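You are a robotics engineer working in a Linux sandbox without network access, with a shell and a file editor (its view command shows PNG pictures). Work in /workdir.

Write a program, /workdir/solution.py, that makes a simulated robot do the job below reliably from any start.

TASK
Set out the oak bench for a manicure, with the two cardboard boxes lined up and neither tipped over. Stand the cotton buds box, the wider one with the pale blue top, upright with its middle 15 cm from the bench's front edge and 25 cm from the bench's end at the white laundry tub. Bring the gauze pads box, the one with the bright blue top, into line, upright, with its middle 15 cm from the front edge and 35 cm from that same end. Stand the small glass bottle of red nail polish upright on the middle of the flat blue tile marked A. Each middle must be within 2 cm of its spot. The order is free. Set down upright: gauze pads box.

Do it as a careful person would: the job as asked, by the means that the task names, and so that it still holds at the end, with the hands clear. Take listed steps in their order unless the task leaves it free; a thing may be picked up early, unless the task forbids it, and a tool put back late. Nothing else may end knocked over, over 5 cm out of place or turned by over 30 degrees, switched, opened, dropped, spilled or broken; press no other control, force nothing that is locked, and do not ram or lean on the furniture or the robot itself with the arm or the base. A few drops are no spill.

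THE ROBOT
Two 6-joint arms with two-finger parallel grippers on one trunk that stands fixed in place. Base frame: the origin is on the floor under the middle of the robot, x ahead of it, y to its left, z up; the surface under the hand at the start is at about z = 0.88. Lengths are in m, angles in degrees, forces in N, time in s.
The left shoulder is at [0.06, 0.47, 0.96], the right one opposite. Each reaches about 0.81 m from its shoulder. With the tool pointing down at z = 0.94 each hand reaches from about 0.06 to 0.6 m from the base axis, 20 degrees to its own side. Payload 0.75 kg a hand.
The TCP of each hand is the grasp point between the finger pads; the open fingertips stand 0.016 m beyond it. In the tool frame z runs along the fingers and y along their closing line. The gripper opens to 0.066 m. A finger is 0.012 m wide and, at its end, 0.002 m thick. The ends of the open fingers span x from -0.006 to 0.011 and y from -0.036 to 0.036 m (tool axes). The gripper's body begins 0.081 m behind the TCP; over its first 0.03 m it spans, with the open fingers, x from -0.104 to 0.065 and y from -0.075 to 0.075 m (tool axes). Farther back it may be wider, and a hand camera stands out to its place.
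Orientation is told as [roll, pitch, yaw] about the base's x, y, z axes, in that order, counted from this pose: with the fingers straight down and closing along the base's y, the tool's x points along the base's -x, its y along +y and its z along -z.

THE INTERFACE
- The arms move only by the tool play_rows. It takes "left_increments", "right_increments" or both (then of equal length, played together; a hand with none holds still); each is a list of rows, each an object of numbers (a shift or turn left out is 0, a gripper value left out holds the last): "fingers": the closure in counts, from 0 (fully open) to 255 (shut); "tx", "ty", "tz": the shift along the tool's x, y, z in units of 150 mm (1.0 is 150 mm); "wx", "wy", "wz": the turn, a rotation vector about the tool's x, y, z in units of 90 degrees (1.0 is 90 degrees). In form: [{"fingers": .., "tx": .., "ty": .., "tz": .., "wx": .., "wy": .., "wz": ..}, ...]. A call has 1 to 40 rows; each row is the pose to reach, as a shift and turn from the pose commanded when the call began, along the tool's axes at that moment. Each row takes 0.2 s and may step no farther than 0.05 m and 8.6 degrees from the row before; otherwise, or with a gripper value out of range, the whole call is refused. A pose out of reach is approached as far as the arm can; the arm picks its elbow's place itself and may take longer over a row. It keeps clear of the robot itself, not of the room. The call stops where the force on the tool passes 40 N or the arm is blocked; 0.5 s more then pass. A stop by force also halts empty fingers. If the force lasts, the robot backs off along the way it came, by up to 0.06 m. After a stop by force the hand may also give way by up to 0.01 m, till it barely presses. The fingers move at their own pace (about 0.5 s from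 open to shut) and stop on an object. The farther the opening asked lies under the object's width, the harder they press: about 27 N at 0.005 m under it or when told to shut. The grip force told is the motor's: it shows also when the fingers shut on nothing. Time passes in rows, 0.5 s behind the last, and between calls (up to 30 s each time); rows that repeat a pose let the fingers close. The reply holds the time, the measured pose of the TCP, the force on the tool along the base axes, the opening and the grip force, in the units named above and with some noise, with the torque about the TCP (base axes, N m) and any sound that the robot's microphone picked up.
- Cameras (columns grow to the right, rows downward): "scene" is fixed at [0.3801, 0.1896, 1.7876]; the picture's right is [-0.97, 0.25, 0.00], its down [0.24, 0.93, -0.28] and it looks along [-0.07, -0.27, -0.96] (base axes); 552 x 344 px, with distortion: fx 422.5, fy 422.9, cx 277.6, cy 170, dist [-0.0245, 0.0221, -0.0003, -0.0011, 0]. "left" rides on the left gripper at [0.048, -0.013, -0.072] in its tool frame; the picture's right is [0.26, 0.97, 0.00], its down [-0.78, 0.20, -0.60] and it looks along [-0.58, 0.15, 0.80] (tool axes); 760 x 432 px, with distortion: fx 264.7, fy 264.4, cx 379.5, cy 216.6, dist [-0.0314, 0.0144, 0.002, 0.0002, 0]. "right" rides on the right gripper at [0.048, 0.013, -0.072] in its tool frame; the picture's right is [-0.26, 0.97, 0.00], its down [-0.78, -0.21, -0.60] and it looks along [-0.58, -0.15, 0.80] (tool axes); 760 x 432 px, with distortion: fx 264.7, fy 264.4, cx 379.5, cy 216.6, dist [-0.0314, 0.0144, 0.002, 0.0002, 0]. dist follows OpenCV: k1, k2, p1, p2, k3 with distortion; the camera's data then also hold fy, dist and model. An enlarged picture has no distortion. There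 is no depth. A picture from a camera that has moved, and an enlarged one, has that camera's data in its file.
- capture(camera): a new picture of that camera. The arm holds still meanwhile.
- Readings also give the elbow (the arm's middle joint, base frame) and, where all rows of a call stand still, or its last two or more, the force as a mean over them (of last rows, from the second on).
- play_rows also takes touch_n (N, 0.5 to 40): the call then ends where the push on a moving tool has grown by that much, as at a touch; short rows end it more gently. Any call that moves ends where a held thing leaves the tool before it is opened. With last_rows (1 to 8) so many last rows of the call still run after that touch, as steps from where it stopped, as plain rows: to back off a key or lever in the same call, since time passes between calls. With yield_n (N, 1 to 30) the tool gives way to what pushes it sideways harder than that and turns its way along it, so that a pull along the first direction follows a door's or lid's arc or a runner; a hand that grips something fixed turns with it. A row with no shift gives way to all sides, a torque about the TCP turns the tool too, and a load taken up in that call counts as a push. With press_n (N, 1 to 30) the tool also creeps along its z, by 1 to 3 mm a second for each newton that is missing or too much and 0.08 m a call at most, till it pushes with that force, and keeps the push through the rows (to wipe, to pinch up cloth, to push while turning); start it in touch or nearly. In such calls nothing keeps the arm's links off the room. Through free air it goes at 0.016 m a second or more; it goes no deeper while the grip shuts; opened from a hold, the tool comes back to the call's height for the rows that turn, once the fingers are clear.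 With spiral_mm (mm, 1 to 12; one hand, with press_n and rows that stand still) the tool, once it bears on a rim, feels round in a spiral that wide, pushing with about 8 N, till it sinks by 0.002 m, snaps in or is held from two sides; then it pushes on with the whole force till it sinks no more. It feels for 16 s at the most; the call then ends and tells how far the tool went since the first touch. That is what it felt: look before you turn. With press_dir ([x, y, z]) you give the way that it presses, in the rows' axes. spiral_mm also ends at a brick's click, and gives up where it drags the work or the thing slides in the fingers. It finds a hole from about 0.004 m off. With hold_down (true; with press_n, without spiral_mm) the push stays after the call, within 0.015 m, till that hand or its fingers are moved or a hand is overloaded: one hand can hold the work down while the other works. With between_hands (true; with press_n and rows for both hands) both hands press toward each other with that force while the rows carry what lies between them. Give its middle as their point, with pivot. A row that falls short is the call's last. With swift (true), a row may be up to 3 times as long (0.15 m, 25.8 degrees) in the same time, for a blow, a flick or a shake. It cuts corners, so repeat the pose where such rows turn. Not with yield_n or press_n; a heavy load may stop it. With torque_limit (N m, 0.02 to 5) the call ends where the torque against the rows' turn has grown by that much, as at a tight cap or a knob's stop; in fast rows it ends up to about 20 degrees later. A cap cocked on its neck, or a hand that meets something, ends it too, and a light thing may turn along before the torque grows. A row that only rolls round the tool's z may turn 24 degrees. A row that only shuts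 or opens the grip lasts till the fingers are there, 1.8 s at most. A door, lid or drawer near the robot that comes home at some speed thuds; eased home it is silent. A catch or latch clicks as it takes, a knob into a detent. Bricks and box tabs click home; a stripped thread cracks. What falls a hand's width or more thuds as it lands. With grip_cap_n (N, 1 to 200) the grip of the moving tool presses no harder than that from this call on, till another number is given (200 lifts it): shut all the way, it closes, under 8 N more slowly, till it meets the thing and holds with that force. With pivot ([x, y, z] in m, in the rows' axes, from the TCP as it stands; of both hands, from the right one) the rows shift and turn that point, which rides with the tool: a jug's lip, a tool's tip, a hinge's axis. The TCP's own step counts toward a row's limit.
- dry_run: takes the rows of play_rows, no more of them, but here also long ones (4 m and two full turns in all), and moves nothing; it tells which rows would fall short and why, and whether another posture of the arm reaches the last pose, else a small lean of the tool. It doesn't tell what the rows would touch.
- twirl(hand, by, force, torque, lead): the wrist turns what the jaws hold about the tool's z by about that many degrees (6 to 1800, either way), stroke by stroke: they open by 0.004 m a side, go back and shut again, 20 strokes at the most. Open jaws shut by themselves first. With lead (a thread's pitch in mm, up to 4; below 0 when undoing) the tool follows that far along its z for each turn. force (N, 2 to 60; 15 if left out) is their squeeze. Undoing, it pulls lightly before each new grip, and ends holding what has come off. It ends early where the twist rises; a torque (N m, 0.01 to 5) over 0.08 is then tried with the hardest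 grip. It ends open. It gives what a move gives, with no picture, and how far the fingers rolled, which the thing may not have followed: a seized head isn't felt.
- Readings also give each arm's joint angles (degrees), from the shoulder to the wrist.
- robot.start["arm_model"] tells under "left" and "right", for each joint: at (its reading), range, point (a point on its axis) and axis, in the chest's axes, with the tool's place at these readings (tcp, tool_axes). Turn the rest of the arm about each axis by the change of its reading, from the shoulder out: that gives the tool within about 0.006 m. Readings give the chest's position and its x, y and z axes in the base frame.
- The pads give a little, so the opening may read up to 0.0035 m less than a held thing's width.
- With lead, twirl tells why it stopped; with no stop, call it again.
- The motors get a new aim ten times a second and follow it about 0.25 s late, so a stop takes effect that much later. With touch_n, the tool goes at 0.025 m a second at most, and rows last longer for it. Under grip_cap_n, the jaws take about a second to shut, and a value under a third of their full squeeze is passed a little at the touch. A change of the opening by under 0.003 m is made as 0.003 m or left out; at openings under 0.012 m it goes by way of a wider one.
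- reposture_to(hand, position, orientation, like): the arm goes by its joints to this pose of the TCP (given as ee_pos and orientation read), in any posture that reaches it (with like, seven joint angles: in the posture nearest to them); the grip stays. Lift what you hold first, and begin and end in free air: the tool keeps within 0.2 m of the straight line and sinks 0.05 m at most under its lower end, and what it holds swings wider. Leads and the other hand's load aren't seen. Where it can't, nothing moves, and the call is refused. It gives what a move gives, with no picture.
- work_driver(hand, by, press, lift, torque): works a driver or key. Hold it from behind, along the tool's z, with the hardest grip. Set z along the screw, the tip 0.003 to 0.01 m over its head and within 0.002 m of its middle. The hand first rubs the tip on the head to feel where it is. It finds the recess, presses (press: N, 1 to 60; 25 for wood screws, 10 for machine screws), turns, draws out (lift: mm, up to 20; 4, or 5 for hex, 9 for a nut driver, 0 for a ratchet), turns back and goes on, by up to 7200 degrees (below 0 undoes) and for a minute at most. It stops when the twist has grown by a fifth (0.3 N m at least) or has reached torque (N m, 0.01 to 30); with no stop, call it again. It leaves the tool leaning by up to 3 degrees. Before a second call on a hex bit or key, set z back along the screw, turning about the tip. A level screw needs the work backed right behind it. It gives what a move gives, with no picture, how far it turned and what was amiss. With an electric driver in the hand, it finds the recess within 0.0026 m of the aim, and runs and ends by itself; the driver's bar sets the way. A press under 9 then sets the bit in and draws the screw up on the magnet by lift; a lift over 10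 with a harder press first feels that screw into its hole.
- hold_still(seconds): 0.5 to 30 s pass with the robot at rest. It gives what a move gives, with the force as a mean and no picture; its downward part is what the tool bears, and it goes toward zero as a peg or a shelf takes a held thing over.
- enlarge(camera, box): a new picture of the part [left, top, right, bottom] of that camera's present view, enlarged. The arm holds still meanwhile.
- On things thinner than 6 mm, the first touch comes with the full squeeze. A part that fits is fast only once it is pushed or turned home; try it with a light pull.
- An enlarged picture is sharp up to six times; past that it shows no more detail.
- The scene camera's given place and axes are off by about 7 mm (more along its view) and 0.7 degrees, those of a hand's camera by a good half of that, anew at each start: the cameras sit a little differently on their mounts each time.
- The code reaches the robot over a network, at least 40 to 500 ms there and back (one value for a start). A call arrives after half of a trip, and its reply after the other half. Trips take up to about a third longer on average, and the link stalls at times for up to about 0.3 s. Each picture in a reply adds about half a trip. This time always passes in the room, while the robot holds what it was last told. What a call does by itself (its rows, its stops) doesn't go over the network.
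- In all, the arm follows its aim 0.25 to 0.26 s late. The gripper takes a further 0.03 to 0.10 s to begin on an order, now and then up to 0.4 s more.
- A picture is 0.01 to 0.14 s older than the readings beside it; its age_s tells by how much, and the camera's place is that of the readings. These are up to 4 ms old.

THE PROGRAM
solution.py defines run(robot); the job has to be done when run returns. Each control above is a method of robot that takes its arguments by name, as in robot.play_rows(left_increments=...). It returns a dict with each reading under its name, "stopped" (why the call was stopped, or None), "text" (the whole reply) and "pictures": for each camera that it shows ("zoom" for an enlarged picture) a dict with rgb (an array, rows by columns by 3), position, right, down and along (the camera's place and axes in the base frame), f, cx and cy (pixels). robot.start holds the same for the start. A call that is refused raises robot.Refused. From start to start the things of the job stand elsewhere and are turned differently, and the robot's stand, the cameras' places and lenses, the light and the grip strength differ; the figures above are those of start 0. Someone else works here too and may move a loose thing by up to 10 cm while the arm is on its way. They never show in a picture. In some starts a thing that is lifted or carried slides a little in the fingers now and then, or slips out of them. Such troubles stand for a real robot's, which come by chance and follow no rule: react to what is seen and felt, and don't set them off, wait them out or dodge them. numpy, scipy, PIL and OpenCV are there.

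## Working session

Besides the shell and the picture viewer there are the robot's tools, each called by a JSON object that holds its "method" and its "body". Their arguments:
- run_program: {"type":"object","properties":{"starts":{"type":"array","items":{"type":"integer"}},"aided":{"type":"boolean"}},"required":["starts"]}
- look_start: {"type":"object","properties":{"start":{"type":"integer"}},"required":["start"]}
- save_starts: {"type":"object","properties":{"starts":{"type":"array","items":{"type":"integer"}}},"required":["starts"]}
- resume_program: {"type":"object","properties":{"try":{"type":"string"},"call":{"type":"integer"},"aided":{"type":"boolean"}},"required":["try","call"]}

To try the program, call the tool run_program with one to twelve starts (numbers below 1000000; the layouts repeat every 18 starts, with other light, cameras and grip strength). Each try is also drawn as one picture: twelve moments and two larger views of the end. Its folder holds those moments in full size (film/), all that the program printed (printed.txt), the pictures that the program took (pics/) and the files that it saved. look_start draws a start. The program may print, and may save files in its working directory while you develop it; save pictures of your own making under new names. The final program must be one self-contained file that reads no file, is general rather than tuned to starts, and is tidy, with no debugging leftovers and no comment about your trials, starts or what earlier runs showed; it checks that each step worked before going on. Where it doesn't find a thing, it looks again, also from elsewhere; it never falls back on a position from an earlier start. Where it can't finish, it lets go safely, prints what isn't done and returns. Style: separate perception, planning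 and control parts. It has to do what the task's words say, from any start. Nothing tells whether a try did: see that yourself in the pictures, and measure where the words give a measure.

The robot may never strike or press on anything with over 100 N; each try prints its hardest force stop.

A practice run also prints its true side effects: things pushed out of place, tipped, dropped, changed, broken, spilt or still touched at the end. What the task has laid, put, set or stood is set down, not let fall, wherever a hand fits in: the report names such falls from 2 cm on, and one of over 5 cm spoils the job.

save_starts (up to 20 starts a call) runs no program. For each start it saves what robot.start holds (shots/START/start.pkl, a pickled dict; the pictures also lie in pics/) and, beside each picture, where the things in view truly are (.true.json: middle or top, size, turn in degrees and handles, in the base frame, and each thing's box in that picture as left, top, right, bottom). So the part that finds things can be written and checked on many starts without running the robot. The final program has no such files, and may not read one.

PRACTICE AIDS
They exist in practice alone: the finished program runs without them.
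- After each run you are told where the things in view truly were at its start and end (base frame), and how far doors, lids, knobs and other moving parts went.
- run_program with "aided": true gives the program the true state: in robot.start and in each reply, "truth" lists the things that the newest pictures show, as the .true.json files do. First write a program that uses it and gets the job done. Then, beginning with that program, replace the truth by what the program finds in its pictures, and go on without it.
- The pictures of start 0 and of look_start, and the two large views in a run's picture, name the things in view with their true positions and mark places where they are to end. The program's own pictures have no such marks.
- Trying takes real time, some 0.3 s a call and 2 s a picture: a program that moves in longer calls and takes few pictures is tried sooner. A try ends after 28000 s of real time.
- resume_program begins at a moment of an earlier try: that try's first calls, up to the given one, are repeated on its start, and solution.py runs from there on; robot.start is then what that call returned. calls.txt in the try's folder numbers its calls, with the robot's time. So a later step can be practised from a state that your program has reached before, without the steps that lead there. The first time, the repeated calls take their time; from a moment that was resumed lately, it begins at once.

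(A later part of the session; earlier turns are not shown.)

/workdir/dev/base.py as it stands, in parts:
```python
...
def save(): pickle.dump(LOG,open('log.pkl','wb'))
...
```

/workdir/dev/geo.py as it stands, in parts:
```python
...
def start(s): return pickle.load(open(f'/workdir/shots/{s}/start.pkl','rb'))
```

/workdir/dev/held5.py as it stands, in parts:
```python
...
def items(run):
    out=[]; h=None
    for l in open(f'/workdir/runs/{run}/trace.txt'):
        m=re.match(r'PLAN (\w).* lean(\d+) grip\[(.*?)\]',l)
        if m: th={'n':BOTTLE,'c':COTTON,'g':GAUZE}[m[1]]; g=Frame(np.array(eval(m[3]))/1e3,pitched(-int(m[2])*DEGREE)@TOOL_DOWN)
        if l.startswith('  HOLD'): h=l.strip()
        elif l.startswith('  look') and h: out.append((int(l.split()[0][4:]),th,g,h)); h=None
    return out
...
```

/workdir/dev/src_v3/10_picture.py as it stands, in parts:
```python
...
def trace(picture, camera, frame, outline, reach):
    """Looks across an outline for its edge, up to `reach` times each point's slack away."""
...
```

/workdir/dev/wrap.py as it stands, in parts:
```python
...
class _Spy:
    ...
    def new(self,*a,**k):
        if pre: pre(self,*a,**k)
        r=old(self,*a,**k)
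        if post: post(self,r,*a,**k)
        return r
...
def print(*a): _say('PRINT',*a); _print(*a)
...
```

```bash
cd /workdir && cat runs/017_start52/trace.txt | cut -c1-200 | head -125; ls runs/017_start52/pics | head -60
```

```text
  look0 scene EFbcgt e[2.8, 0.7, 15.3][-0.1, -0.4, -0.0] B(0.262,-0.325,1) c(0.451,0.168,90) g(0.426,0.310,96) b(0.548,-0.010,23) t(0.639,0.115,69)
  look1 left cg e[-0.5, -3.4, 1.7][2.4, -2.4, -1.4] B(0.265,-0.317,1) c(0.453,0.173,90) g(0.431,0.314,91) b(0.549,-0.004,24) t(0.640,0.120,69)
  look2 right EFbt e[-1.2, -2.5, 2.0][2.1, 0.3, -0.0] B(0.266,-0.315,1) c(0.454,0.175,90) g(0.431,0.315,91) b(0.551,-0.002,21) t(0.640,0.122,68)
CLEAR_HANDS
SURVEY_BENCH
  #1 repo l n0 t2.4 p[0.391, 0.3258, 1.048] o[0.7, 1.1, -0.1] F[-13.8, 7.0, -8.5] w0.066 g0.0  
  #2 play l n11 t5.1 p[0.2996, 0.5001, 1.1198] o[-0.2, 0.1, -0.1] F[0.3, -1.7, -9.7] w0.066 g0.0  
     err [-0.4, 0.1, -0.2] [-0.2, 0.1, -0.1]
  #3 repo r n0 t6.0 p[0.2831, -0.064, 1.078] o[-1.4, 0.8, 0.2] F[-12.3, -22.0, -13.8] w0.066 g0.0  
  #4 play r n16 t9.7 p[0.2787, -0.4202, 1.12] o[-0.1, 0.3, 0.2] F[10.7, 3.5, 8.0] w0.066 g0.0  
     err [-1.3, -0.2, 0.0] [-0.1, 0.3, 0.2]
  look3 scene EFbcgt e[3.1, 7.1, 14.0][-0.1, -0.6, -0.0] B(0.266,-0.318,1) c(0.455,0.174,90) g(0.432,0.314,91) b(0.551,-0.003,40) t(0.642,0.122,68)
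PLAN nail polish bottle left lean50 grip[0.0, 0.0, 52.0] [ 0.551 -0.003 -0.766]->[ 0.642  0.122 -0.539] cost1.7 True
CLOSE_IN
  #6 play l n22 t15.1 p[0.4983, 0.0458, 1.0005] o[-5.5, -49.4, -38.3] F[3.5, -3.3, 7.5] w0.066 g0.0  
     err [-2.2, -0.4, -1.0] [0.1, 0.4, 0.0]
  look4 left Ebt e[-4.1, -10.5, 1.7][1.9, -4.2, -1.1] B(0.270,-0.316,1) c(0.456,0.178,91) g(0.432,0.319,91) b(0.554,0.001,35) t(0.645,0.127,69)
  #8 play l n6 t17.3 p[0.5264, 0.0384, 0.9704] o[-6.1, -47.7, -38.4] F[-16.9, 12.9, -3.7] w0.066 g0.1  
     err [-0.9, -2.1, -3.5] [0.4, 0.2, -0.2]
  look5 left Ebt e[-3.5, -10.2, 1.3][2.1, -4.3, -0.5] B(0.270,-0.316,1) c(0.456,0.178,91) g(0.432,0.319,91) b(0.554,0.000,24) t(0.645,0.128,70)
  #10 play l n7 t19.7 p[0.5556, 0.0102, 0.9301] o[-6.8, -47.9, -38.7] F[-19.2, 14.7, -1.1] w0.066 g0.1  
     err [-1.5, -0.2, -0.6] [0.1, 0.2, -0.4]
  look6 left Ebt e[-2.7, -9.2, 0.6][2.0, -3.8, -2.0] B(0.270,-0.317,1) c(0.456,0.178,91) g(0.432,0.319,91) b(0.554,-0.000,28) t(0.646,0.127,69)
  #12 play l n2 t21.0 p[0.5575, 0.0098, 0.9313] o[-6.1, -48.4, -37.1] F[-15.1, 14.7, 0.6] w0.066 g0.0  
     err [1.2, 0.8, -0.1] [0.0, 0.0, 0.2]
GRASP
  #13 play l n2 t25.8 p[0.5577, 0.0079, 0.9322] o[-5.9, -48.8, -37.3] F[-15.4, 14.8, -0.6] w0.0168 g9.0  
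CARRY
  #14 play l n5 t27.5 p[0.5575, 0.0082, 0.9423] o[-5.8, -48.3, -37.5] F[-1.8, 2.1, -10.6] w0.0168 g8.8  
     err [-0.1, 0.4, -6.9] [0.4, 0.4, -0.1]
  #15 play l n2 t28.5 p[0.5583, 0.0078, 0.9476] o[-5.8, -48.3, -37.3] F[-1.8, 2.0, -9.8] w0.0168 g8.5  
     err [0.7, 0.0, -1.6] [0.4, 0.4, 0.1]
  look7 scene EFcgt e[4.7, 11.3, 19.0][-0.1, -0.7, 0.3] B(0.270,-0.317,1) c(0.457,0.178,90) g(0.432,0.319,91) t(0.645,0.127,69)
  HOLD [-0.8, 0.0, 1.3] [-0.0, 0.2, -0.0]
  look8 left Et e[-2.0, -9.7, 1.5][2.0, -3.7, -2.4] B(0.270,-0.317,1) c(0.456,0.178,90) g(0.432,0.319,91) t(0.645,0.127,69)
  #18 play l n5 t30.9 p[0.5722, 0.0143, 0.9494] o[-5.8, -48.1, -35.6] F[-20.8, 18.6, -2.3] w0.0168 g8.6  
     err [2.3, 0.1, -0.2] [0.2, 0.4, 0.2]
  look9 scene EFcgt e[4.4, 11.6, 19.5][-0.1, -0.7, 0.4] B(0.270,-0.318,1) c(0.456,0.178,88) g(0.432,0.319,91) t(0.646,0.127,69)
  HOLD [-0.6, 0.0, 1.1] [-0.0, 0.2, -0.0]
  look10 left Et e[-1.7, -9.6, 1.8][2.2, -3.7, -2.3] B(0.270,-0.318,1) c(0.456,0.178,88) g(0.432,0.319,91) t(0.645,0.127,69)
  #21 play l n10 t34.4 p[0.6277, 0.0856, 0.9563] o[-5.6, -48.3, -28.5] F[13.3, -9.0, -3.9] w0.0169 g9.0  
     err [-0.9, 0.2, -0.8] [-0.1, -0.1, 0.1]
  look11 scene EFgt e[4.4, 11.9, 19.6][-0.1, -0.7, 0.4] B(0.270,-0.318,1) c(0.456,0.178,88) g(0.432,0.319,90) t(0.645,0.125,72)
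  HOLD [1.5, 0.0, 17.4] [-0.0, 6.8, 0.0]
  look12 left Et e[-3.7, -9.4, 5.0][3.0, -3.3, -1.6] B(0.271,-0.318,1) c(0.456,0.179,88) g(0.432,0.319,90) t(0.646,0.126,69)
  HOLD [1.5, 0.0, 17.5] [-0.0, 6.6, -0.0]
  look13 left Et e[-4.1, -9.4, 5.4][3.0, -3.3, -1.5] B(0.271,-0.318,1) c(0.456,0.179,88) g(0.433,0.319,90) t(0.646,0.126,69)
PRINT Setback: the nail polish bottle no longer shows where the fingers took it.
CLEAR_HANDS
SET_DOWN
  #25 play l n5 t37.2 p[0.6321, 0.0816, 0.95] o[-5.6, -42.2, -28.8] F[-25.8, 16.5, -4.8] w0.0168 g9.2  
     err [-1.8, -0.5, -2.9] [0.2, 0.2, 0.2]
  HOLD [1.5, 0.0, 17.8] [-0.0, 7.4, 0.0]
  look14 left Et e[-3.5, -8.3, 5.1][3.0, -3.3, -1.4] B(0.271,-0.318,1) c(0.456,0.179,88) g(0.433,0.319,90) t(0.646,0.126,68)
  #27 play l n6 t39.4 p[0.6333, 0.0815, 0.9485] o[-5.8, -42.1, -28.7] F[-4.8, 3.1, 6.8] w0.0168 g8.6  
     err [0.0, 0.6, 6.0] [-0.3, -0.3, 0.3]
  #28 play l n6 t41.2 p[0.6349, 0.0805, 0.9486] o[-5.8, -42.6, -28.6] F[-10.0, 7.5, 4.3] w0.0166 g8.4  
     err [1.6, -0.4, 9.1] [-0.5, -0.7, 0.4]
  #29 play l n2 t42.6 p[0.6354, 0.0801, 0.9421] o[-5.8, -42.1, -28.6] F[-2.1, 2.3, 2.9] w0.0655 g0.1  
  #30 play l n10 t45.2 p[0.5893, 0.1152, 1.0252] o[-5.9, -43.0, -28.4] F[20.8, -13.9, 1.8] w0.0655 g0.0  
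     err [2.3, -1.6, 3.2] [-0.5, -0.8, 0.1]
SURVEY_BENCH
  #31 play l n21 t50.0 p[0.3009, 0.4969, 1.1228] o[-0.3, -0.5, 0.2] F[11.6, -0.2, 6.3] w0.0655 g0.0  
     err [0.9, -3.1, 2.8] [-0.3, -0.5, 0.2]
  look15 scene EFbcgt e[4.8, 12.5, 20.6][-0.1, -0.7, 0.3] B(0.270,-0.318,1) c(0.457,0.178,91) g(0.433,0.320,91) b(0.627,0.077,-43) t(0.646,0.127,68)
PLAN nail polish bottle left lean50 grip[0.0, 0.0, 52.0] [ 0.627  0.077 -0.606]->[ 0.646  0.127 -0.529] cost1.8 True
CLOSE_IN
  #33 play l n21 t55.1 p[0.5732, 0.1228, 1.0031] o[-6.0, -49.4, -29.0] F[3.2, -2.8, 6.7] w0.0655 g0.1  
     err [-0.5, -1.9, 4.9] [0.1, -0.8, -0.3]
  look16 left Ebt e[-2.4, -6.8, 4.7][2.6, -3.4, -1.4] B(0.270,-0.318,1) c(0.457,0.178,91) g(0.433,0.320,91) b(0.627,0.077,-32) t(0.646,0.127,68)
  #35 play l n6 t57.2 p[0.5932, 0.1099, 0.9684] o[-6.2, -48.2, -28.4] F[-17.1, 11.5, 0.0] w0.0655 g0.1  
     err [-1.7, 2.6, -2.5] [0.1, 0.3, 0.2]
  look17 left Ebt e[-2.9, -7.4, 4.0][2.7, -3.4, -1.0] B(0.271,-0.318,1) c(0.457,0.179,91) g(0.433,0.320,91) b(0.627,0.077,-32) t(0.647,0.127,69)
  #37 play l n8 t59.8 p[0.6288, 0.082, 0.9243] o[-6.5, -48.1, -29.2] F[-23.5, 14.0, -1.6] w0.0655 g0.0  
     err [-1.3, -1.9, -3.7] [0.1, 0.4, -0.4]
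  look18 left Ebt e[-1.6, -7.1, 2.7][2.7, -3.6, -0.7] B(0.270,-0.318,1) c(0.457,0.179,91) g(0.433,0.320,91) b(0.627,0.077,-31) t(0.646,0.127,69)
  #39 play l n2 t61.1 p[0.6272, 0.0834, 0.925] o[-6.3, -48.0, -29.4] F[21.9, -13.2, -3.5] w0.0655 g0.0  
     err [-1.2, -0.3, -4.3] [0.3, 0.2, -0.1]
GRASP
  #40 play l n2 t65.5 p[0.6265, 0.0847, 0.9266] o[-6.2, -47.8, -29.2] F[15.2, -9.6, -0.5] w0.0156 g8.8  
CARRY
  #41 play l n5 t67.9 p[0.6256, 0.0849, 0.9509] o[-6.1, -47.7, -29.4] F[7.6, -5.2, 2.8] w0.0 g20.8 stopped in row 5 (left hand): the held thing left the tool; the commanded pose is now the measured on
PRINT Setback: the left arm stopped short (stopped in row 5 (left hand): the held thing left the tool; the commanded pose is now the measured one).
CLEAR_HANDS
  #42 repo l n0 t68.7 p[0.6237, 0.0861, 0.9477] o[-6.0, -46.7, -29.6] F[-17.0, 11.6, -1.7] w0.0 g20.6  
  #43 play l n6 t70.5 p[0.6253, 0.0852, 0.9832] o[-6.1, -47.5, -29.6] F[-3.1, 2.2, -9.0] w0.0 g20.5  
     err [-0.3, 0.3, -2.7] [0.1, 0.2, -0.2]
  #44 play l n2 t71.8 p[0.6263, 0.0866, 0.9857] o[-5.5, -47.5, -29.6] F[8.0, -5.1, -5.4] w0.066 g0.1  
  #45 play l n10 t74.4 p[0.5744, 0.13, 1.0574] o[-5.2, -47.2, -29.7] F[18.7, -13.1, 2.4] w0.066 g0.2  
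     err [1.3, 3.3, -2.3] [0.3, 0.2, 0.1]
SURVEY_BENCH
  #46 play l n19 t78.8 p[0.2998, 0.5007, 1.121] o[0.2, -0.4, 0.6] F[11.3, -0.2, 7.1] w0.066 g0.1  
     err [-0.2, 0.7, 1.0] [0.2, -0.4, 0.6]
  look19 scene EFcgt e[4.5, 13.3, 21.1][-0.2, -0.7, 0.3] B(0.270,-0.319,1) c(0.457,0.178,90) g(0.433,0.320,91) t(0.647,0.127,69)
  look20 scene EFcgt e[4.5, 13.1, 19.9][-0.2, -0.7, 0.3] B(0.270,-0.318,1) c(0.458,0.179,91) g(0.434,0.319,91) t(0.647,0.127,68)
  #49 play r n15 t82.9 p[0.3294, -0.2503, 1.1204] o[-0.3, 0.4, -70.1] F[-11.8, -9.6, -13.1] w0.066 g0.0  
     err [-0.6, -0.3, 0.4] [0.3, 0.4, -0.1]
  look21 right EF e[1.7, -0.6, 2.2][1.2, -1.1, 0.3] B(0.269,-0.318,1) c(0.458,0.179,91) g(0.434,0.319,91) t(0.647,0.127,68)
  #51 play r n15 t86.8 p[0.28, -0.4203, 1.1192] o[0.1, 0.1, -0.1] F[10.8, 4.4, 8.3] w0.066 g0.1  
     err [0.0, -0.3, -0.8] [0.1, 0.1, -0.1]
  #52 play r n13 t90.0 p[0.2988, -0.1494, 1.1183] o[-0.2, 0.1, -0.1] F[-11.4, -16.4, -13.6] w0.066 g0.0  
     err [-1.2, 0.6, -1.7] [-0.2, 0.1, -0.1]
  look22 right EFc e[2.9, -1.2, 5.2][1.9, 0.1, 0.1] B(0.269,-0.317,1) c(0.457,0.179,91) g(0.434,0.320,91) t(0.646,0.127,68)
  #54 play r n13 t93.4 p[0.2788, -0.4182, 1.1192] o[0.2, 0.3, 0.2] F[11.0, 3.1, 7.8] w0.066 g0.1  
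     err [-1.2, 1.8, -0.8] [0.2, 0.3, 0.2]
  #55 play r n14 t96.8 p[0.3599, -0.1992, 1.1178] o[0.1, -0.3, 60.0] F[-13.2, -13.1, -13.8] w0.066 g0.0  
     err [-0.1, 0.8, -2.2] [0.3, -0.1, 0.0]
  look23 right EFbcgt e[4.0, -1.4, 5.7][2.1, -0.4, 0.0] B(0.268,-0.316,1) c(0.457,0.179,91) g(0.433,0.320,91) b(0.576,0.079,2) t(0.645,0.127,68)
  #57 play r n14 t100.5 p[0.2792, -0.4191, 1.1192] o[0.0, 0.8, 0.1] F[11.7, 5.0, 7.1] w0.066 g0.0  
     err [-0.8, 0.9, -0.8] [-0.0, 0.8, 0.1]
PLAN nail polish bottle left lean50 grip[0.0, 0.0, 52.0] [ 0.576  0.079 -0.125]->[ 0.645  0.127 -0.529] cost2.1 True
CLOSE_IN
  #58 play l n21 t105.4 p[0.5109, 0.0963, 1.0024] o[-5.2, -47.0, -2.1] F[2.7, -3.0, 6.6] w0.066 g0.1  
     err [0.1, 1.5, 1.8] [-0.4, -0.4, 0.4]
  look24 left t e[-3.7, -9.1, 4.4][1.5, -4.3, -2.9] B(0.268,-0.316,1) c(0.457,0.180,91) g(0.433,0.320,91) b(0.576,0.080,2) t(0.646,0.128,69)
  look25 left t e[-4.4, -9.2, 4.1][1.5, -4.4, -2.9] B(0.268,-0.316,1) c(0.457,0.180,91) g(0.434,0.320,91) b(0.576,0.080,2) t(0.646,0.128,69)
PRINT Setback: the nail polish bottle does not show in front of the hand.
CLEAR_HANDS
SURVEY_BENCH
  #61 play l n20 t110.7 p[0.2993, 0.501, 1.1212] o[-0.2, -0.1, 0.0] F[-0.7, -1.8, -10.1] w0.066 g0.1  
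     err [-0.7, 1.0, 1.2] [-0.2, -0.1, -0.0]
  look26 scene EFcgt e[4.1, 13.2, 19.4][-0.1, -0.7, 0.1] B(0.268,-0.316,1) c(0.457,0.179,90) g(0.433,0.320,91) b(0.577,0.079,3) t(0.645,0.127,68)
  look27 scene EFcgt e[4.0, 13.2, 18.8][-0.1, -0.7, 0.1] B(0.268,-0.316,1) c(0.457,0.180,91) g(0.434,0.320,91) b(0.576,0.079,2) t(0.646,0.128,68)
  #64 play r n15 t114.9 p[0.3326, -0.2487, 1.1222] o[0.2, 0.4, -69.6] F[-12.6, -10.1, -14.1] w0.066 g0.0  
     err [2.6, 1.3, 2.2] [0.4, -0.0, 0.4]
000_left.json
000_left.png
000_right.json
000_right.png
000_scene.json
000_scene.png
006_scene.json
006_scene.png
009_left.json
009_left.png
011_left.json
011_left.png
013_left.json
013_left.png
020_scene.json
020_scene.png
021_left.json
021_left.png
023_scene.json
023_scene.png
024_left.json
024_left.png
026_scene.json
026_scene.png
027_left.json
027_left.png
028_left.json
028_left.png
030_left.json
030_left.png
038_scene.json
038_scene.png
041_left.json
041_left.png
043_left.json
043_left.png
045_left.json
045_left.png
057_scene.json
057_scene.png
058_zoom.json
058_zoom.png
060_right.json
060_right.png
064_right.json
064_right.png
068_right.json
068_right.png
072_left.json
072_left.png
073_left.json
073_left.png
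076_scene.json
076_scene.png
077_zoom.json
077_zoom.png
079_right.json
079_right.png
083_right.json
083_right.png
```

View /workdir/runs/017_start52/film.png

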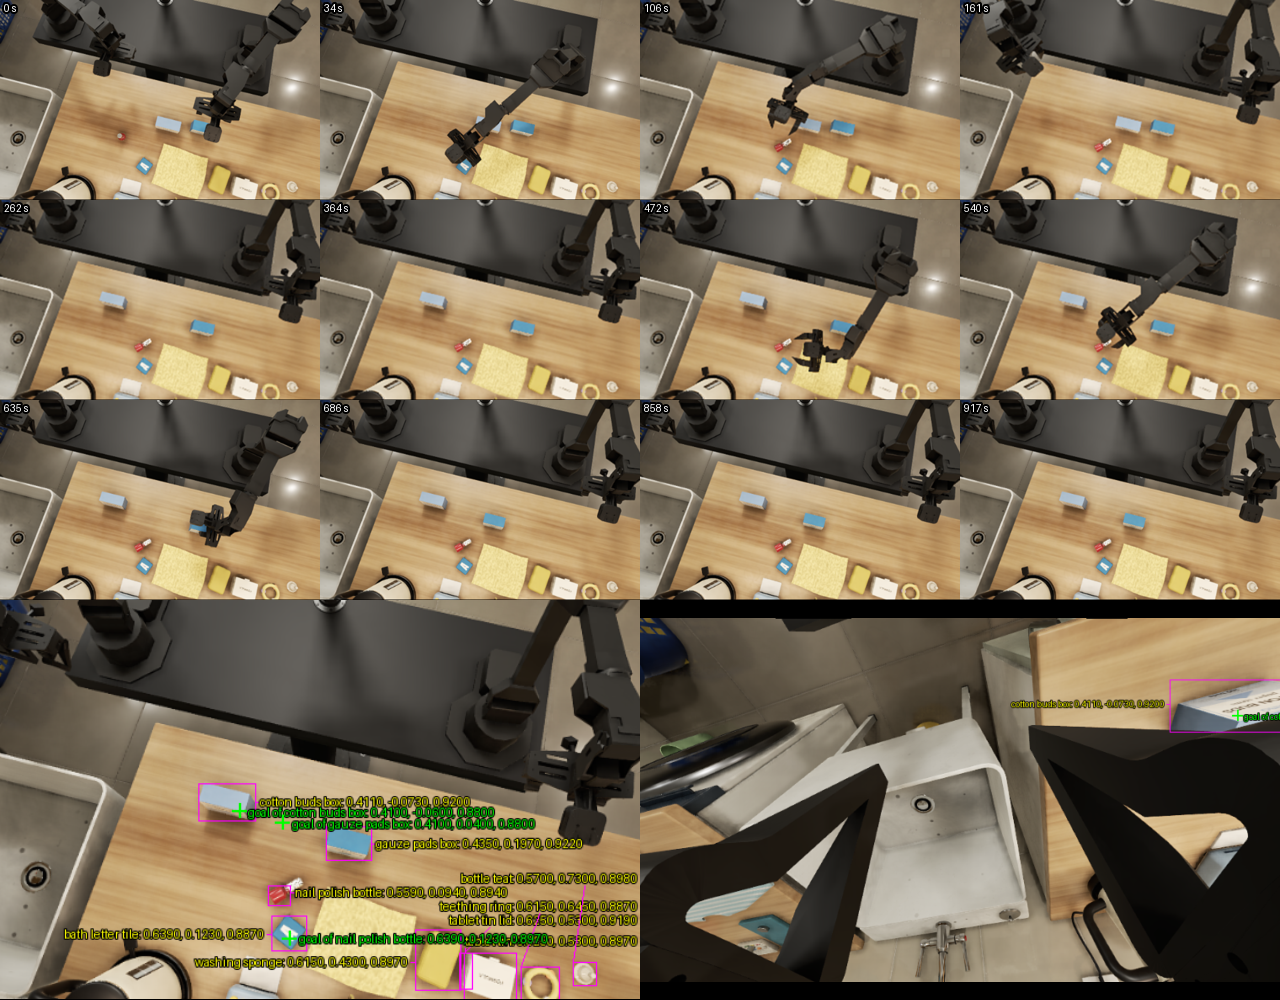

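```bash
cd /workdir/runs/017_start52/pics && python -c "
from PIL import Image
ims=[Image.open(f'{n}_left.png') for n in ('013','021','027','030','043','045')]
W=Image.new('RGB',(1520,1296))
for i,m in enumerate(ims): W.paste(m,((i%2)*760,(i//2)*432))
W.save('/workdir/dev/t.png')"; sed -n 1,60p ../calls.txt | cut -c1-150
```

```text
1 2.4 s reposture_to
2 5.1 s play_rows
3 6.0 s reposture_to
4 9.7 s play_rows
5 9.8 s capture
6 15.1 s play_rows
7 15.1 s capture
8 17.3 s play_rows
9 17.4 s capture
10 19.7 s play_rows
11 19.7 s capture
12 21.0 s play_rows
13 25.8 s play_rows
14 27.5 s play_rows
15 28.5 s play_rows
16 28.6 s capture
17 28.8 s capture
18 30.9 s play_rows
19 31.0 s capture
20 31.2 s capture
21 34.4 s play_rows
22 34.4 s capture
23 34.7 s capture
24 35.2 s capture
25 37.2 s play_rows
26 37.3 s capture
27 39.4 s play_rows
28 41.2 s play_rows
29 42.6 s play_rows
30 45.2 s play_rows
31 50.0 s play_rows
32 50.0 s capture
33 55.1 s play_rows
34 55.2 s capture
35 57.2 s play_rows
36 57.3 s capture
37 59.8 s play_rows
38 59.9 s capture
39 61.1 s play_rows
40 65.5 s play_rows
41 67.9 s play_rows
42 68.7 s reposture_to
43 70.5 s play_rows
44 71.8 s play_rows
45 74.4 s play_rows
46 78.8 s play_rows
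47 78.9 s capture
48 79.2 s enlarge
49 82.9 s play_rows
50 83.0 s capture
51 86.8 s play_rows
52 90.0 s play_rows
53 90.0 s capture
54 93.4 s play_rows
55 96.8 s play_rows
56 96.9 s capture
57 100.5 s play_rows
58 105.4 s play_rows
59 105.4 s capture
60 105.8 s capture
```

View /workdir/dev/t.png

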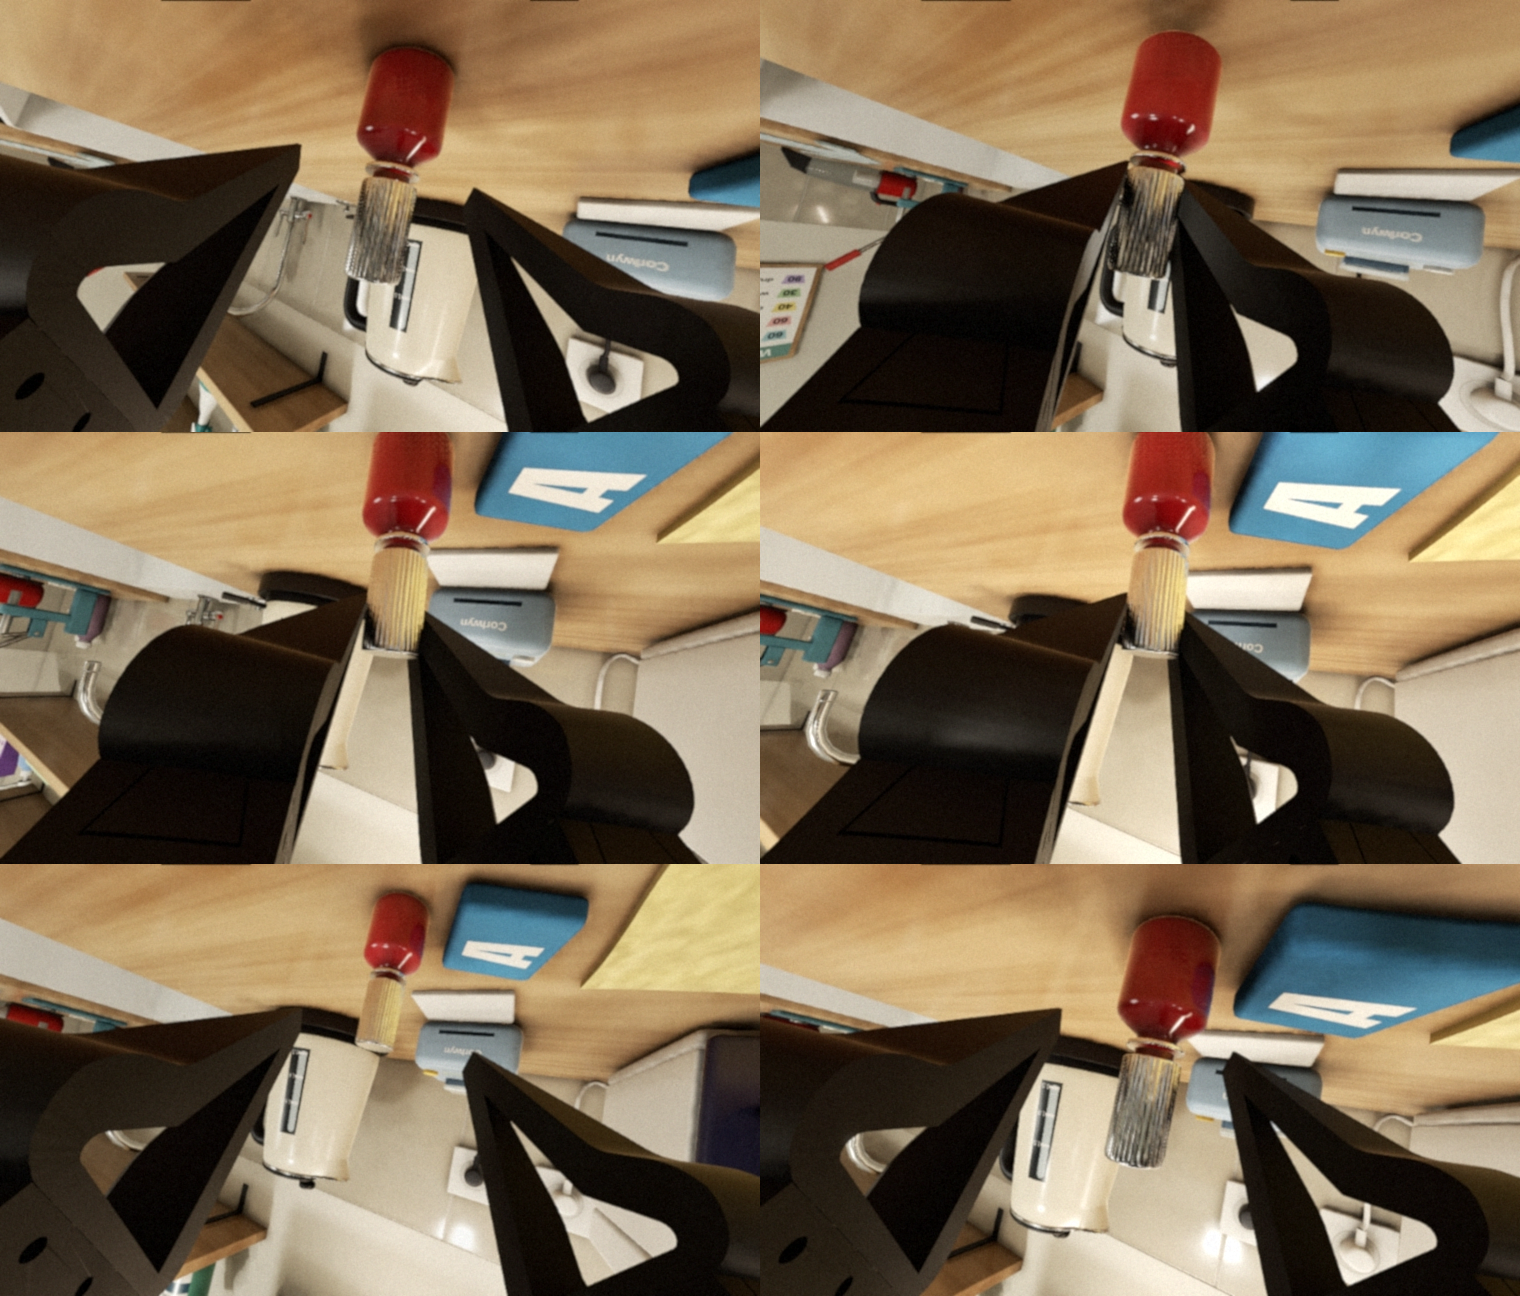

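```bash
cd /workdir/dev && cat > widths.py <<'EOF'
import glob,re,sys
rows=[]
for f in sorted(glob.glob('/workdir/runs/0*/trace.txt')):
    run=f.split('/')[-2]
    if run[:3]<'009': continue
    L=open(f).read().split('\n'); plan=None
    for i,l in enumerate(L):
        if l.startswith('PLAN'): plan=l
        if l=='GRASP' and 'bottle' in plan:
            m=re.search(r'p\[(.*?)\] o\[(.*?)\].* w([\d.]+) g([\d.]+)',L[i+1])
            look=[x for x in L[:i] if x.startswith('  look')][-1]
            e=re.search(r'e\[(.*?)\]\[(.*?)\]',look)
            z=float(m[1].split(',')[2])+float(e[1].split(',')[2])/1e3-0.88
            hold=next((x for x in L[i:i+12] if 'HOLD' in x or 'left the tool' in x),'')
            rows.append((float(m[3]),run,re.search(r'(left|right) lean\d+',plan)[0],m[4],round(z*1e3,1),e[2],hold.strip()[:50]))
for r in sorted(rows): print(*r)
EOF
python widths.py
```

```text
0.015 010_start11 left lean60 9.2 49.4 -2.1, 3.3, 0.7 HOLD [-1.0, 0.2, 0.5] [0.5, 0.2, 0.0]
0.0151 011_start65 left lean55 8.3 48.2 -2.3, 2.9, 1.2 HOLD [-0.7, 0.0, -0.3] [0.0, -0.1, 0.0]
0.0154 017_start11 left lean55 8.9 49.3 -2.0, 3.1, 1.5 HOLD [-0.4, 0.0, 0.4] [0.0, 0.0, -0.0]
0.0155 010_start8 left lean50 8.2 49.9 1.0, -0.5, -0.4 HOLD [-0.5, -0.1, -0.6] [-0.3, 0.2, 0.0]
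0.0155 011_start62 left lean50 9.1 50.0 0.5, -0.4, -0.2 HOLD [0.2, -0.0, -0.6] [-0.0, -0.0, -0.0]
0.0156 012_start52 left lean50 7.7 54.2 2.0, -3.7, -2.5 HOLD [-0.7, 0.0, 1.3] [-0.0, 0.2, 0.0]
0.0156 016_start88 left lean50 8.8 48.7 2.5, -4.2, -1.1 HOLD [-0.0, -0.0, -0.1] [-0.0, -0.2, -0.0]
0.0156 017_start52 left lean50 8.8 49.3 2.7, -3.6, -0.7 #41 play l n5 t67.9 p[0.6256, 0.0849, 0.9509] o[-6
0.0157 011_start52 left lean50 8.5 50.4 2.1, -3.9, -1.0 HOLD [-0.5, 0.0, 0.0] [-0.0, 0.4, -0.0]
0.0157 011_start52 left lean50 8.8 54.4 1.9, -3.8, -2.2 HOLD [-1.5, 0.0, 20.4] [-0.0, 2.5, 0.0]
0.0162 011_start58 right lean50 10.1 51.1 -0.9, -0.9, 1.4 HOLD [0.2, 0.0, -0.3] [0.0, -1.0, -0.0]
0.0163 016_start83 left lean55 8.5 50.3 -1.7, 2.7, 0.8 HOLD [-0.2, 0.0, -1.5] [0.0, -0.6, -0.0]
0.0164 012_start70 left lean50 8.2 51.8 2.1, -4.3, -1.3 HOLD [0.4, 0.0, -0.8] [-0.0, -0.3, 0.0]
0.0167 012_start76 right lean50 8.9 52.0 -1.6, -1.6, 1.4 HOLD [0.2, -0.0, -1.2] [0.0, -0.9, -0.0]
0.0167 017_start76 right lean50 9.1 51.4 -1.1, -1.3, 1.7 HOLD [0.2, -0.0, -0.8] [-0.0, -1.1, 0.0]
0.0168 017_start52 left lean50 9.0 52.8 2.0, -3.8, -2.0 HOLD [-0.8, 0.0, 1.3] [-0.0, 0.2, -0.0]
0.0171 016_start80 left lean50 8.9 51.3 1.3, -0.3, -0.4 HOLD [-1.0, -0.0, -1.1] [-0.0, 1.0, 0.0]
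0.0171 017_start78 right lean25 9.1 57.8 3.7, 1.1, -0.8 HOLD [-0.5, -0.0, 1.5] [-0.0, 0.3, 0.0]
0.0173 012_start67 right lean40 9.7 54.7 -0.2, -0.3, -0.2 HOLD [-0.5, 0.0, 0.9] [-0.0, 0.4, -0.0]
0.0174 010_start49 right lean40 8.6 56.1 -0.2, -0.4, -1.7 HOLD [-0.0, 0.3, -0.5] [0.1, -0.2, 0.0]
0.0174 012_start68 right lean40 7.9 55.1 -1.2, 0.7, 1.3 HOLD [-0.3, 0.0, 0.0] [-0.0, -0.0, -0.0]
0.0174 017_start49 right lean40 8.7 57.4 -0.2, -0.3, -1.7 HOLD [-0.1, -0.0, -0.5] [0.0, -0.2, -0.0]
0.0175 010_start46 right lean40 9.5 57.3 2.4, -0.6, -2.2 HOLD [-1.2, 0.4, 1.4] [0.3, 0.5, 0.0]
0.0175 011_start57 right lean30 9.7 57.6 -1.8, -0.9, 2.4 HOLD [-0.4, 0.0, 0.0] [-0.0, -0.2, 0.0]
0.0175 016_start77 right lean35 9.4 56.0 1.1, -1.2, 0.6 HOLD [-0.6, -0.0, 1.3] [0.0, 0.5, -0.0]
0.0175 016_start85 right lean45 8.0 54.5 0.0, -1.2, -0.8 HOLD [-0.4, 0.0, -0.1] [0.0, -0.1, -0.0]
0.0176 010_start50 right lean40 8.2 55.6 -0.5, 1.0, -0.5 HOLD [-0.2, 0.6, 0.0] [0.4, -0.0, 0.0]
0.0176 011_start65 right lean30 8.2 58.1 -1.4, -2.4, 0.8 HOLD [-0.3, -0.0, -0.7] [0.0, -0.6, -0.0]
0.0176 016_start78 right lean25 7.5 55.8 3.7, 1.1, -0.8 HOLD [-0.6, -0.0, 1.3] [0.0, 0.6, 0.0]
0.0176 017_start50 right lean40 7.7 57.2 -0.8, 1.1, 0.1 HOLD [-0.4, 0.0, 0.4] [-0.0, 0.5, -0.0]
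0.0176 017_start50 right lean40 8.8 51.3 -0.8, 0.9, 0.0 HOLD [-0.8, -0.0, 13.5] [0.0, 0.3, -0.0]
0.0177 010_start43 right lean35 7.7 55.1 -2.3, -4.5, 5.6 HOLD [-0.5, 0.5, 0.2] [0.4, 0.1, 0.0]
0.0177 010_start48 right lean40 8.3 55.1 -0.8, -0.8, -0.1 HOLD [-0.7, 0.1, 0.6] [0.1, 0.2, 0.0]
0.0177 011_start59 right lean35 8.1 55.3 1.1, -1.0, 0.0 HOLD [-0.9, 0.0, 1.3] [-0.0, 0.6, 0.0]
0.0177 016_start79 right lean35 10.8 57.6 -2.3, -4.6, 5.1 HOLD [-0.1, -0.0, 0.9] [0.0, -0.0, 0.0]
0.0177 016_start84 right lean40 10.3 54.2 -0.7, -0.1, -0.8 HOLD [-0.4, 0.0, 0.4] [-0.0, -0.1, 0.0]
0.0177 016_start86 right lean40 9.6 55.6 -0.5, 1.2, 0.4 HOLD [-0.2, -0.0, -0.7] [0.0, 0.2, 0.0]
0.0177 017_start43 right lean35 8.1 55.6 -2.3, -4.4, 5.4 HOLD [-0.5, 0.0, -0.2] [-0.0, -0.3, -0.0]
0.0177 017_start79 right lean35 10.7 56.0 -2.6, -4.6, 5.2 HOLD [0.1, -0.0, -1.0] [-0.0, -0.7, 0.0]
0.0178 010_start45 right lean35 7.8 58.3 -2.4, -1.9, 2.1 HOLD [-1.2, 0.3, 0.6] [0.3, 0.4, 0.0]
0.0178 010_start50 right lean40 7.8 51.1 -0.5, 1.1, 0.3 HOLD [-0.2, -0.0, 20.2] [-0.4, 0.1, 0.0]
0.0178 011_start53 right lean20 7.8 52.7 -2.8, -0.4, 1.9 HOLD [-0.2, 0.0, -0.5] [-0.0, -0.3, -0.0]
0.0178 011_start55 right lean35 8.1 56.6 2.2, -1.4, -1.5 HOLD [-0.7, -0.0, 1.1] [0.0, 0.5, -0.0]
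0.0178 011_start60 right lean25 8.0 55.3 3.8, 0.5, -0.1 HOLD [-0.6, 0.0, 0.0] [-0.0, -0.1, -0.0]
0.0178 011_start61 right lean35 9.5 56.6 -2.3, -4.4, 5.3 HOLD [-0.5, 0.0, 0.8] [-0.0, 0.1, -0.0]
0.0178 012_start66 right lean40 8.7 53.5 -0.2, -0.8, -0.3 HOLD [-0.7, 0.0, 0.8] [-0.0, 0.4, 0.0]
0.0178 012_start69 right lean35 7.9 55.8 -0.5, 0.8, -1.2 HOLD [-0.5, -0.0, 0.1] [0.0, 0.1, -0.0]
0.0178 012_start72 right lean40 7.9 54.9 -1.7, -2.1, 1.2 HOLD [-0.8, 0.0, 0.3] [-0.0, 0.5, 0.0]
0.0178 012_start73 right lean30 8.1 54.4 2.1, -1.8, 0.2 HOLD [-0.8, 0.0, 1.1] [-0.0, 0.6, -0.0]
0.0178 012_start75 right lean25 8.4 58.7 -2.1, -0.3, 1.8 HOLD [-0.5, 0.0, 0.1] [0.0, -0.2, 0.0]
0.0178 016_start81 right lean35 9.1 50.7 -2.6, -1.7, 2.5 HOLD [-1.0, 0.0, 1.6] [0.0, 0.8, -0.0]
0.0178 016_start82 right lean40 8.8 56.9 2.9, -1.1, -2.5 HOLD [-0.9, 0.0, 1.2] [0.0, 1.0, 0.0]
0.0178 016_start83 right lean30 8.2 54.9 -1.1, -2.4, 0.1 HOLD [-0.4, -0.0, 0.2] [-0.0, -0.0, 0.0]
0.0178 016_start85 right lean40 10.2 53.9 0.5, -0.8, -0.5 HOLD [-0.6, -0.0, -0.3] [-0.0, 0.1, 0.0]
0.0178 016_start85 right lean40 8.9 50.6 0.0, -1.3, -0.0 HOLD [-0.4, -0.0, 0.4] [0.0, 0.3, 0.0]
0.0178 016_start87 right lean35 8.4 55.7 -1.2, 0.9, -1.6 HOLD [-0.5, 0.0, 0.5] [-0.0, 0.5, -0.0]
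0.0178 017_start61 right lean35 9.5 56.3 -2.2, -4.4, 5.2 HOLD [-0.4, -0.0, 1.0] [0.0, 0.2, 0.0]
0.0178 017_start85 right lean40 9.8 55.1 -0.1, -1.0, -0.7 HOLD [-0.8, 0.0, -0.1] [-0.0, 0.2, -0.0]
0.0179 010_start11 right lean30 8.4 55.2 -1.1, -2.6, 1.0 HOLD [-2.5, 0.3, 2.6] [0.3, 0.5, 0.1]
0.0179 010_start51 right lean35 8.8 57.7 -0.2, 1.0, -1.5 HOLD [-0.5, 0.7, 0.4] [0.2, 0.1, 0.1]
0.0179 011_start54 right lean40 7.9 54.7 -1.2, -1.9, 1.0 HOLD [-0.3, 0.0, -0.2] [0.0, -0.1, 0.0]
0.0179 011_start56 right lean25 8.2 56.7 -1.4, -2.6, 0.3 HOLD [-0.8, -0.0, 0.5] [-0.0, 0.3, 0.0]
0.0179 017_start11 right lean30 9.1 56.0 -1.7, -2.1, 0.7 HOLD [-0.7, -0.0, 0.0] [0.0, -0.1, 0.0]
0.0179 017_start54 right lean40 8.5 54.9 -1.2, -1.9, 1.1 HOLD [-0.4, 0.0, -0.3] [-0.0, -0.1, -0.0]
0.018 010_start2 right lean25 8.2 54.5 -1.2, -2.4, 1.8 HOLD [-0.8, 0.5, 0.2] [0.7, -0.0, 0.0]
0.018 012_start71 right lean20 7.9 56.5 -2.5, -0.3, 2.3 HOLD [-0.5, -0.0, 2.1] [0.0, 0.2, 0.0]
0.018 017_start2 right lean25 8.6 55.9 -1.4, -2.7, 2.1 HOLD [-0.8, -0.0, 0.3] [0.0, -0.1, -0.0]
0.0181 012_start74 right lean25 9.2 54.2 -0.1, -2.2, 0.4 HOLD [-0.6, 0.0, -0.3] [0.0, -0.0, -0.0]
```

```bash
cd /workdir && cat > solution.py <<'EOF'
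def run(robot):
    print({k:v for k,v in robot.start.items() if k in('t','text')})
    robot.capture(camera='left')
    robot.enlarge(camera='scene', box=[150,170,330,320])
    robot.hold_still(seconds=1.0)
    robot.capture(camera='left')
EOF
python - <<'EOF'
import pickle,sys
sys.path.insert(0,'/workdir/dev')
L=pickle.load(open('/workdir/runs/017_start52/log.pkl','rb'))
calls=[x for x in L if x[0] not in('start','state')]
print(calls[40][0],calls[40][1]); print(calls[40][2]['text'])
L=pickle.load(open('/workdir/runs/016_start85/log.pkl','rb'))
calls=[x for x in L if x[0] not in('start','state')]
print(calls[18][2]['text'])
EOF
```

```text
play_rows {'left_increments': [{'tx': -0.052983247701455426, 'ty': -0.0007435772973144832, 'tz': -0.04008989529086941, 'wx': -0.0016969425678594898, 'wy': -0.003987514268690956, 'wz': -0.000761202079080488}, {'tx': -0.09840206750388733, 'ty': -0.00526484170453793, 'tz': -0.08136008451018362, 'wx': -0.0016430051298724545, 'wy': -0.003980857991521039, 'wz': -0.0006945136870427745}, {'tx': -0.13731833935308008, 'ty': -0.009139368576956224, 'tz': -0.11673888185259533, 'wx': -0.0015969801946530882, 'wy': -0.003975256942746196, 'wz': -0.0006385366519398914}, {'tx': -0.15352944742067276, 'ty': -0.010753517830067357, 'tz': -0.13148117897041994, 'wx': -0.0015778583506360195, 'wy': -0.003972951493094043, 'wz': -0.0006155480161036558}, {'tx': -0.15352944742067276, 'ty': -0.010753517830067357, 'tz': -0.13148117897041994, 'wx': -0.0015778583506360195, 'wy': -0.003972951493094043, 'wz': -0.0006155480161036558}]}
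t: 67.9
left_ee_pos: [0.6256, 0.0849, 0.9509]
left_orientation: [-6.1, -47.7, -29.4]
left_force: [7.6, -5.2, 2.8]
left_wrist_torque: [0.23, 0.22, -0.05]
left_grip_width: 0.0
left_grasp_force: 20.8
left_joint angles: [33.3, 41.3, 0.0, 60.6, 6.4, 30.4, -2.9]
left_elbow: [0.263, 0.3371, 1.1461]
right_ee_pos: [0.2755, -0.4219, 1.1198]
right_orientation: [-0.2, 0.4, 0.1]
right_force: [-1.8, 0.1, -2.8]
right_wrist_torque: [0.1, -0.27, 0.0]
right_grip_width: 0.066
right_grasp_force: 0.0
right_joint angles: [12.6, -24.7, 0.0, 102.7, -0.1, 102.4, 12.5]
right_elbow: [-0.0091, -0.4861, 1.257]
left joints allow a turn about the tool's z of: [170.0, -180.0]
chest position: [0.0001, -0.0002, 0.96]
chest axes: [[1.0, 0.0, 0.0], [0.0, 1.0, 0.0], [0.0, 0.0, 1.0]]
stopped in row 5 (left hand): the held thing left the tool; the commanded pose is now the measured one
t: 30.3
left_ee_pos: [0.2976, 0.5001, 1.1236]
left_orientation: [-0.1, -0.5, -0.1]
left_force: [-2.0, -1.9, -3.5]
left_wrist_torque: [0.14, -0.28, 0.04]
left_grip_width: 0.066
left_grasp_force: 0.1
left_joint angles: [-7.3, -21.7, 0.0, 99.7, 0.1, 101.6, -7.4]
left_elbow: [0.0049, 0.4629, 1.2609]
right_ee_pos: [0.5819, -0.0997, 0.9526]
right_orientation: [1.5, -37.9, 37.7]
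right_force: [-3.5, -2.1, -1.6]
right_wrist_torque: [0.19, -0.26, -0.04]
right_grip_width: 0.0
right_grasp_force: 3.3
right_joint angles: [34.2, 35.7, 0.0, 65.6, 5.5, 41.1, -7.0]
right_elbow: [0.2451, -0.3439, 1.169]
right joints allow a turn about the tool's z of: [180.0, -160.0]
chest position: [-0.0, 0.0001, 0.96]
chest axes: [[1.0, 0.0, 0.0], [0.0, 1.0, 0.0], [0.0, 0.0, 1.0]]
stopped in row 7 (right hand): the held thing left the tool; the commanded pose is now the measured one
```

{"method": "resume_program", "body": {"try": "017_start52", "call": 41}}

```text
start 52: the program ran to its end; ended at 70 s after 4 calls; force stops 0; side effects: nail polish bottle tipped; picture: runs/018_start52/film.png
truly, at the start (base frame, m): cotton buds box middle [0.454, 0.177, 0.92], turned -90.0 degrees; oak bench top [0.6, 0.6, 0.88], turned -90.0 degrees; gauze pads box middle [0.433, 0.316, 0.922], turned -90.0 degrees; nail polish bottle middle [0.548, 0.0, 0.915], turned -90.0 degrees; bath letter tile middle [0.639, 0.123, 0.887], turned 158.0 degrees; baby bib middle [0.622, 0.273, 0.881], its own corners [[0.53, 0.178, 0.881], [0.697, 0.167, 0.881], [0.71, 0.363, 0.881], [0.543, 0.374, 0.881]], 100% lying open; washing sponge middle [0.615, 0.43, 0.897]; lid middle [0.548, 0.0, 0.937], turned -90.0 degrees; tablet tin lid middle [0.625, 0.53, 0.919], turned to -0.0 degrees (shut 0.0, open 125.0); tablet tin middle [0.625, 0.53, 0.897], turned -94.0 degrees; ultraviolet sanitiser door middle [0.749, 0.358, 0.97], turned to 0.0 degrees (shut 0.0, open 110.0); teething ring middle [0.615, 0.645, 0.887], turned -90.0 degrees; label printer power button middle [0.782, 0.123, 0.936], slid to -0.0 (shut 0.0, open 0.002)
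truly, at the end (base frame, m): cotton buds box middle [0.454, 0.177, 0.92], turned -90.0 degrees; oak bench top [0.6, 0.6, 0.88], turned -90.0 degrees; gauze pads box middle [0.433, 0.316, 0.922], turned -90.0 degrees; nail polish bottle middle [0.559, 0.094, 0.894], turned -133.0 degrees; bath letter tile middle [0.639, 0.123, 0.887], turned 158.0 degrees; label printer print button middle [0.782, 0.057, 0.936], slid to -0.0 (shut 0.0, open 0.002); label printer power button middle [0.782, 0.123, 0.936], slid to -0.0 (shut 0.0, open 0.002); label printer middle [0.788, 0.09, 0.911], turned -90.0 degrees; baby bib middle [0.622, 0.273, 0.881], its own corners [[0.53, 0.178, 0.881], [0.697, 0.167, 0.881], [0.71, 0.363, 0.881], [0.543, 0.374, 0.881]], 100% lying open; label tape cover middle [0.832, 0.09, 0.946], turned to -0.0 degrees (shut 0.0, open 105.0); kettle switch middle [0.733, -0.177, 0.918], turned to 0.0 degrees (shut 0.0, open 14.0); kettle base middle [0.83, -0.122, 0.891], turned -90.0 degrees; kettle middle [0.83, -0.153, 0.994], turned -90.0 degrees; ultraviolet sanitiser door middle [0.749, 0.358, 0.97], turned to 0.0 degrees (shut 0.0, open 110.0); kettle lid middle [0.831, -0.125, 1.095], turned to -0.0 degrees (shut 0.0, open 82.0); washing sponge middle [0.615, 0.43, 0.897]
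truly, parts that move: tablet tin lid turns from 0 (shut) to 125 (open) degrees: -0 at the start, -0 to -0 on the way, -0 at the end; ultraviolet sanitiser door turns from 0 (shut) to 110 (open) degrees: 0 at the start, 0 to 0 on the way, 0 at the end; label printer power button slides from 0 (shut) to 2 (open) mm: -0 at the start, -0 to -0 on the way, -0 at the end; label printer print button slides from 0 (shut) to 2 (open) mm: -0 at the start, -0 to -0 on the way, -0 at the end; kettle switch turns from 0 (shut) to 14 (open) degrees: 0 at the start, 0 to 0 on the way, 0 at the end; label tape cover turns from 0 (shut) to 105 (open) degrees: -0 at the start, -0 to -0 on the way, -0 at the end; kettle lid turns from 0 (shut) to 82 (open) degrees: -0 at the start, -0 to -0 on the way, -0 at the end
{'text': "t: 67.9\nleft_ee_pos: [0.6256, 0.085, 0.9508]\nleft_orientation: [-6.1, -47.7, -29.4]\nleft_force: [7.0, -4.3, 2.4]\nleft_wrist_torque: [0.27, 0.22, 0.0]\nleft_grip_width: 0.0\nleft_grasp_force: 20.2\nleft_joint angles: [33.3, 41.3, 0.0, 60.6, 6.4, 30.4, -2.9]\nleft_elbow: [0.2629, 0.337, 1.1459]\nright_ee_pos: [0.2756, -0.422, 1.12]\nright_orientation: [-0.2, 0.4, 0.1]\nright_force: [-1.3, -0.1, -2.8]\nright_wrist_torque: [0.09, -0.31, -0.01]\nright_grip_width: 0.066\nright_grasp_force: 0.0\nright_joint angles: [12.6, -24.7, 0.0, 102.7, -0.1, 102.4, 12.5]\nright_elbow: [-0.0091, -0.4859, 1.2569]\nleft joints allow a turn about the tool's z of: [170.0, -180.0]\nchest position: [0.0001, -0.0002, 0.96]\nchest axes: [[1.0, 0.0, 0.0], [0.0, 1.0, 0.0], [0.0, 0.0, 1.0]]\nstopped in row 5 (left hand): the held thing left the tool; the commanded pose is now the measured one", 't': 67.9}
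```

```bash
cd /workdir/runs/018_start52 && ls pics film; python -c "
from PIL import Image
import glob
fs=sorted(glob.glob('pics/*.png')); print(fs)
ims=[Image.open(f) for f in fs][-4:]
W=Image.new('RGB',(1520,864))
for i,m in enumerate(ims): m.thumbnail((760,432)); W.paste(m,((i%2)*760,(i//2)*432))
W.save('/workdir/dev/t.png')"
```

```text
film:
00_0s.png
01_5s.png
02_15s.png
03_21s.png
04_27s.png
05_34s.png
06_39s.png
07_45s.png
08_55s.png
09_61s.png
10_68s.png
11_70s.png

pics:
053_left.json
053_left.png
054_zoom.json
054_zoom.png
056_left.json
056_left.png
['pics/053_left.png', 'pics/054_zoom.png', 'pics/056_left.png']
```

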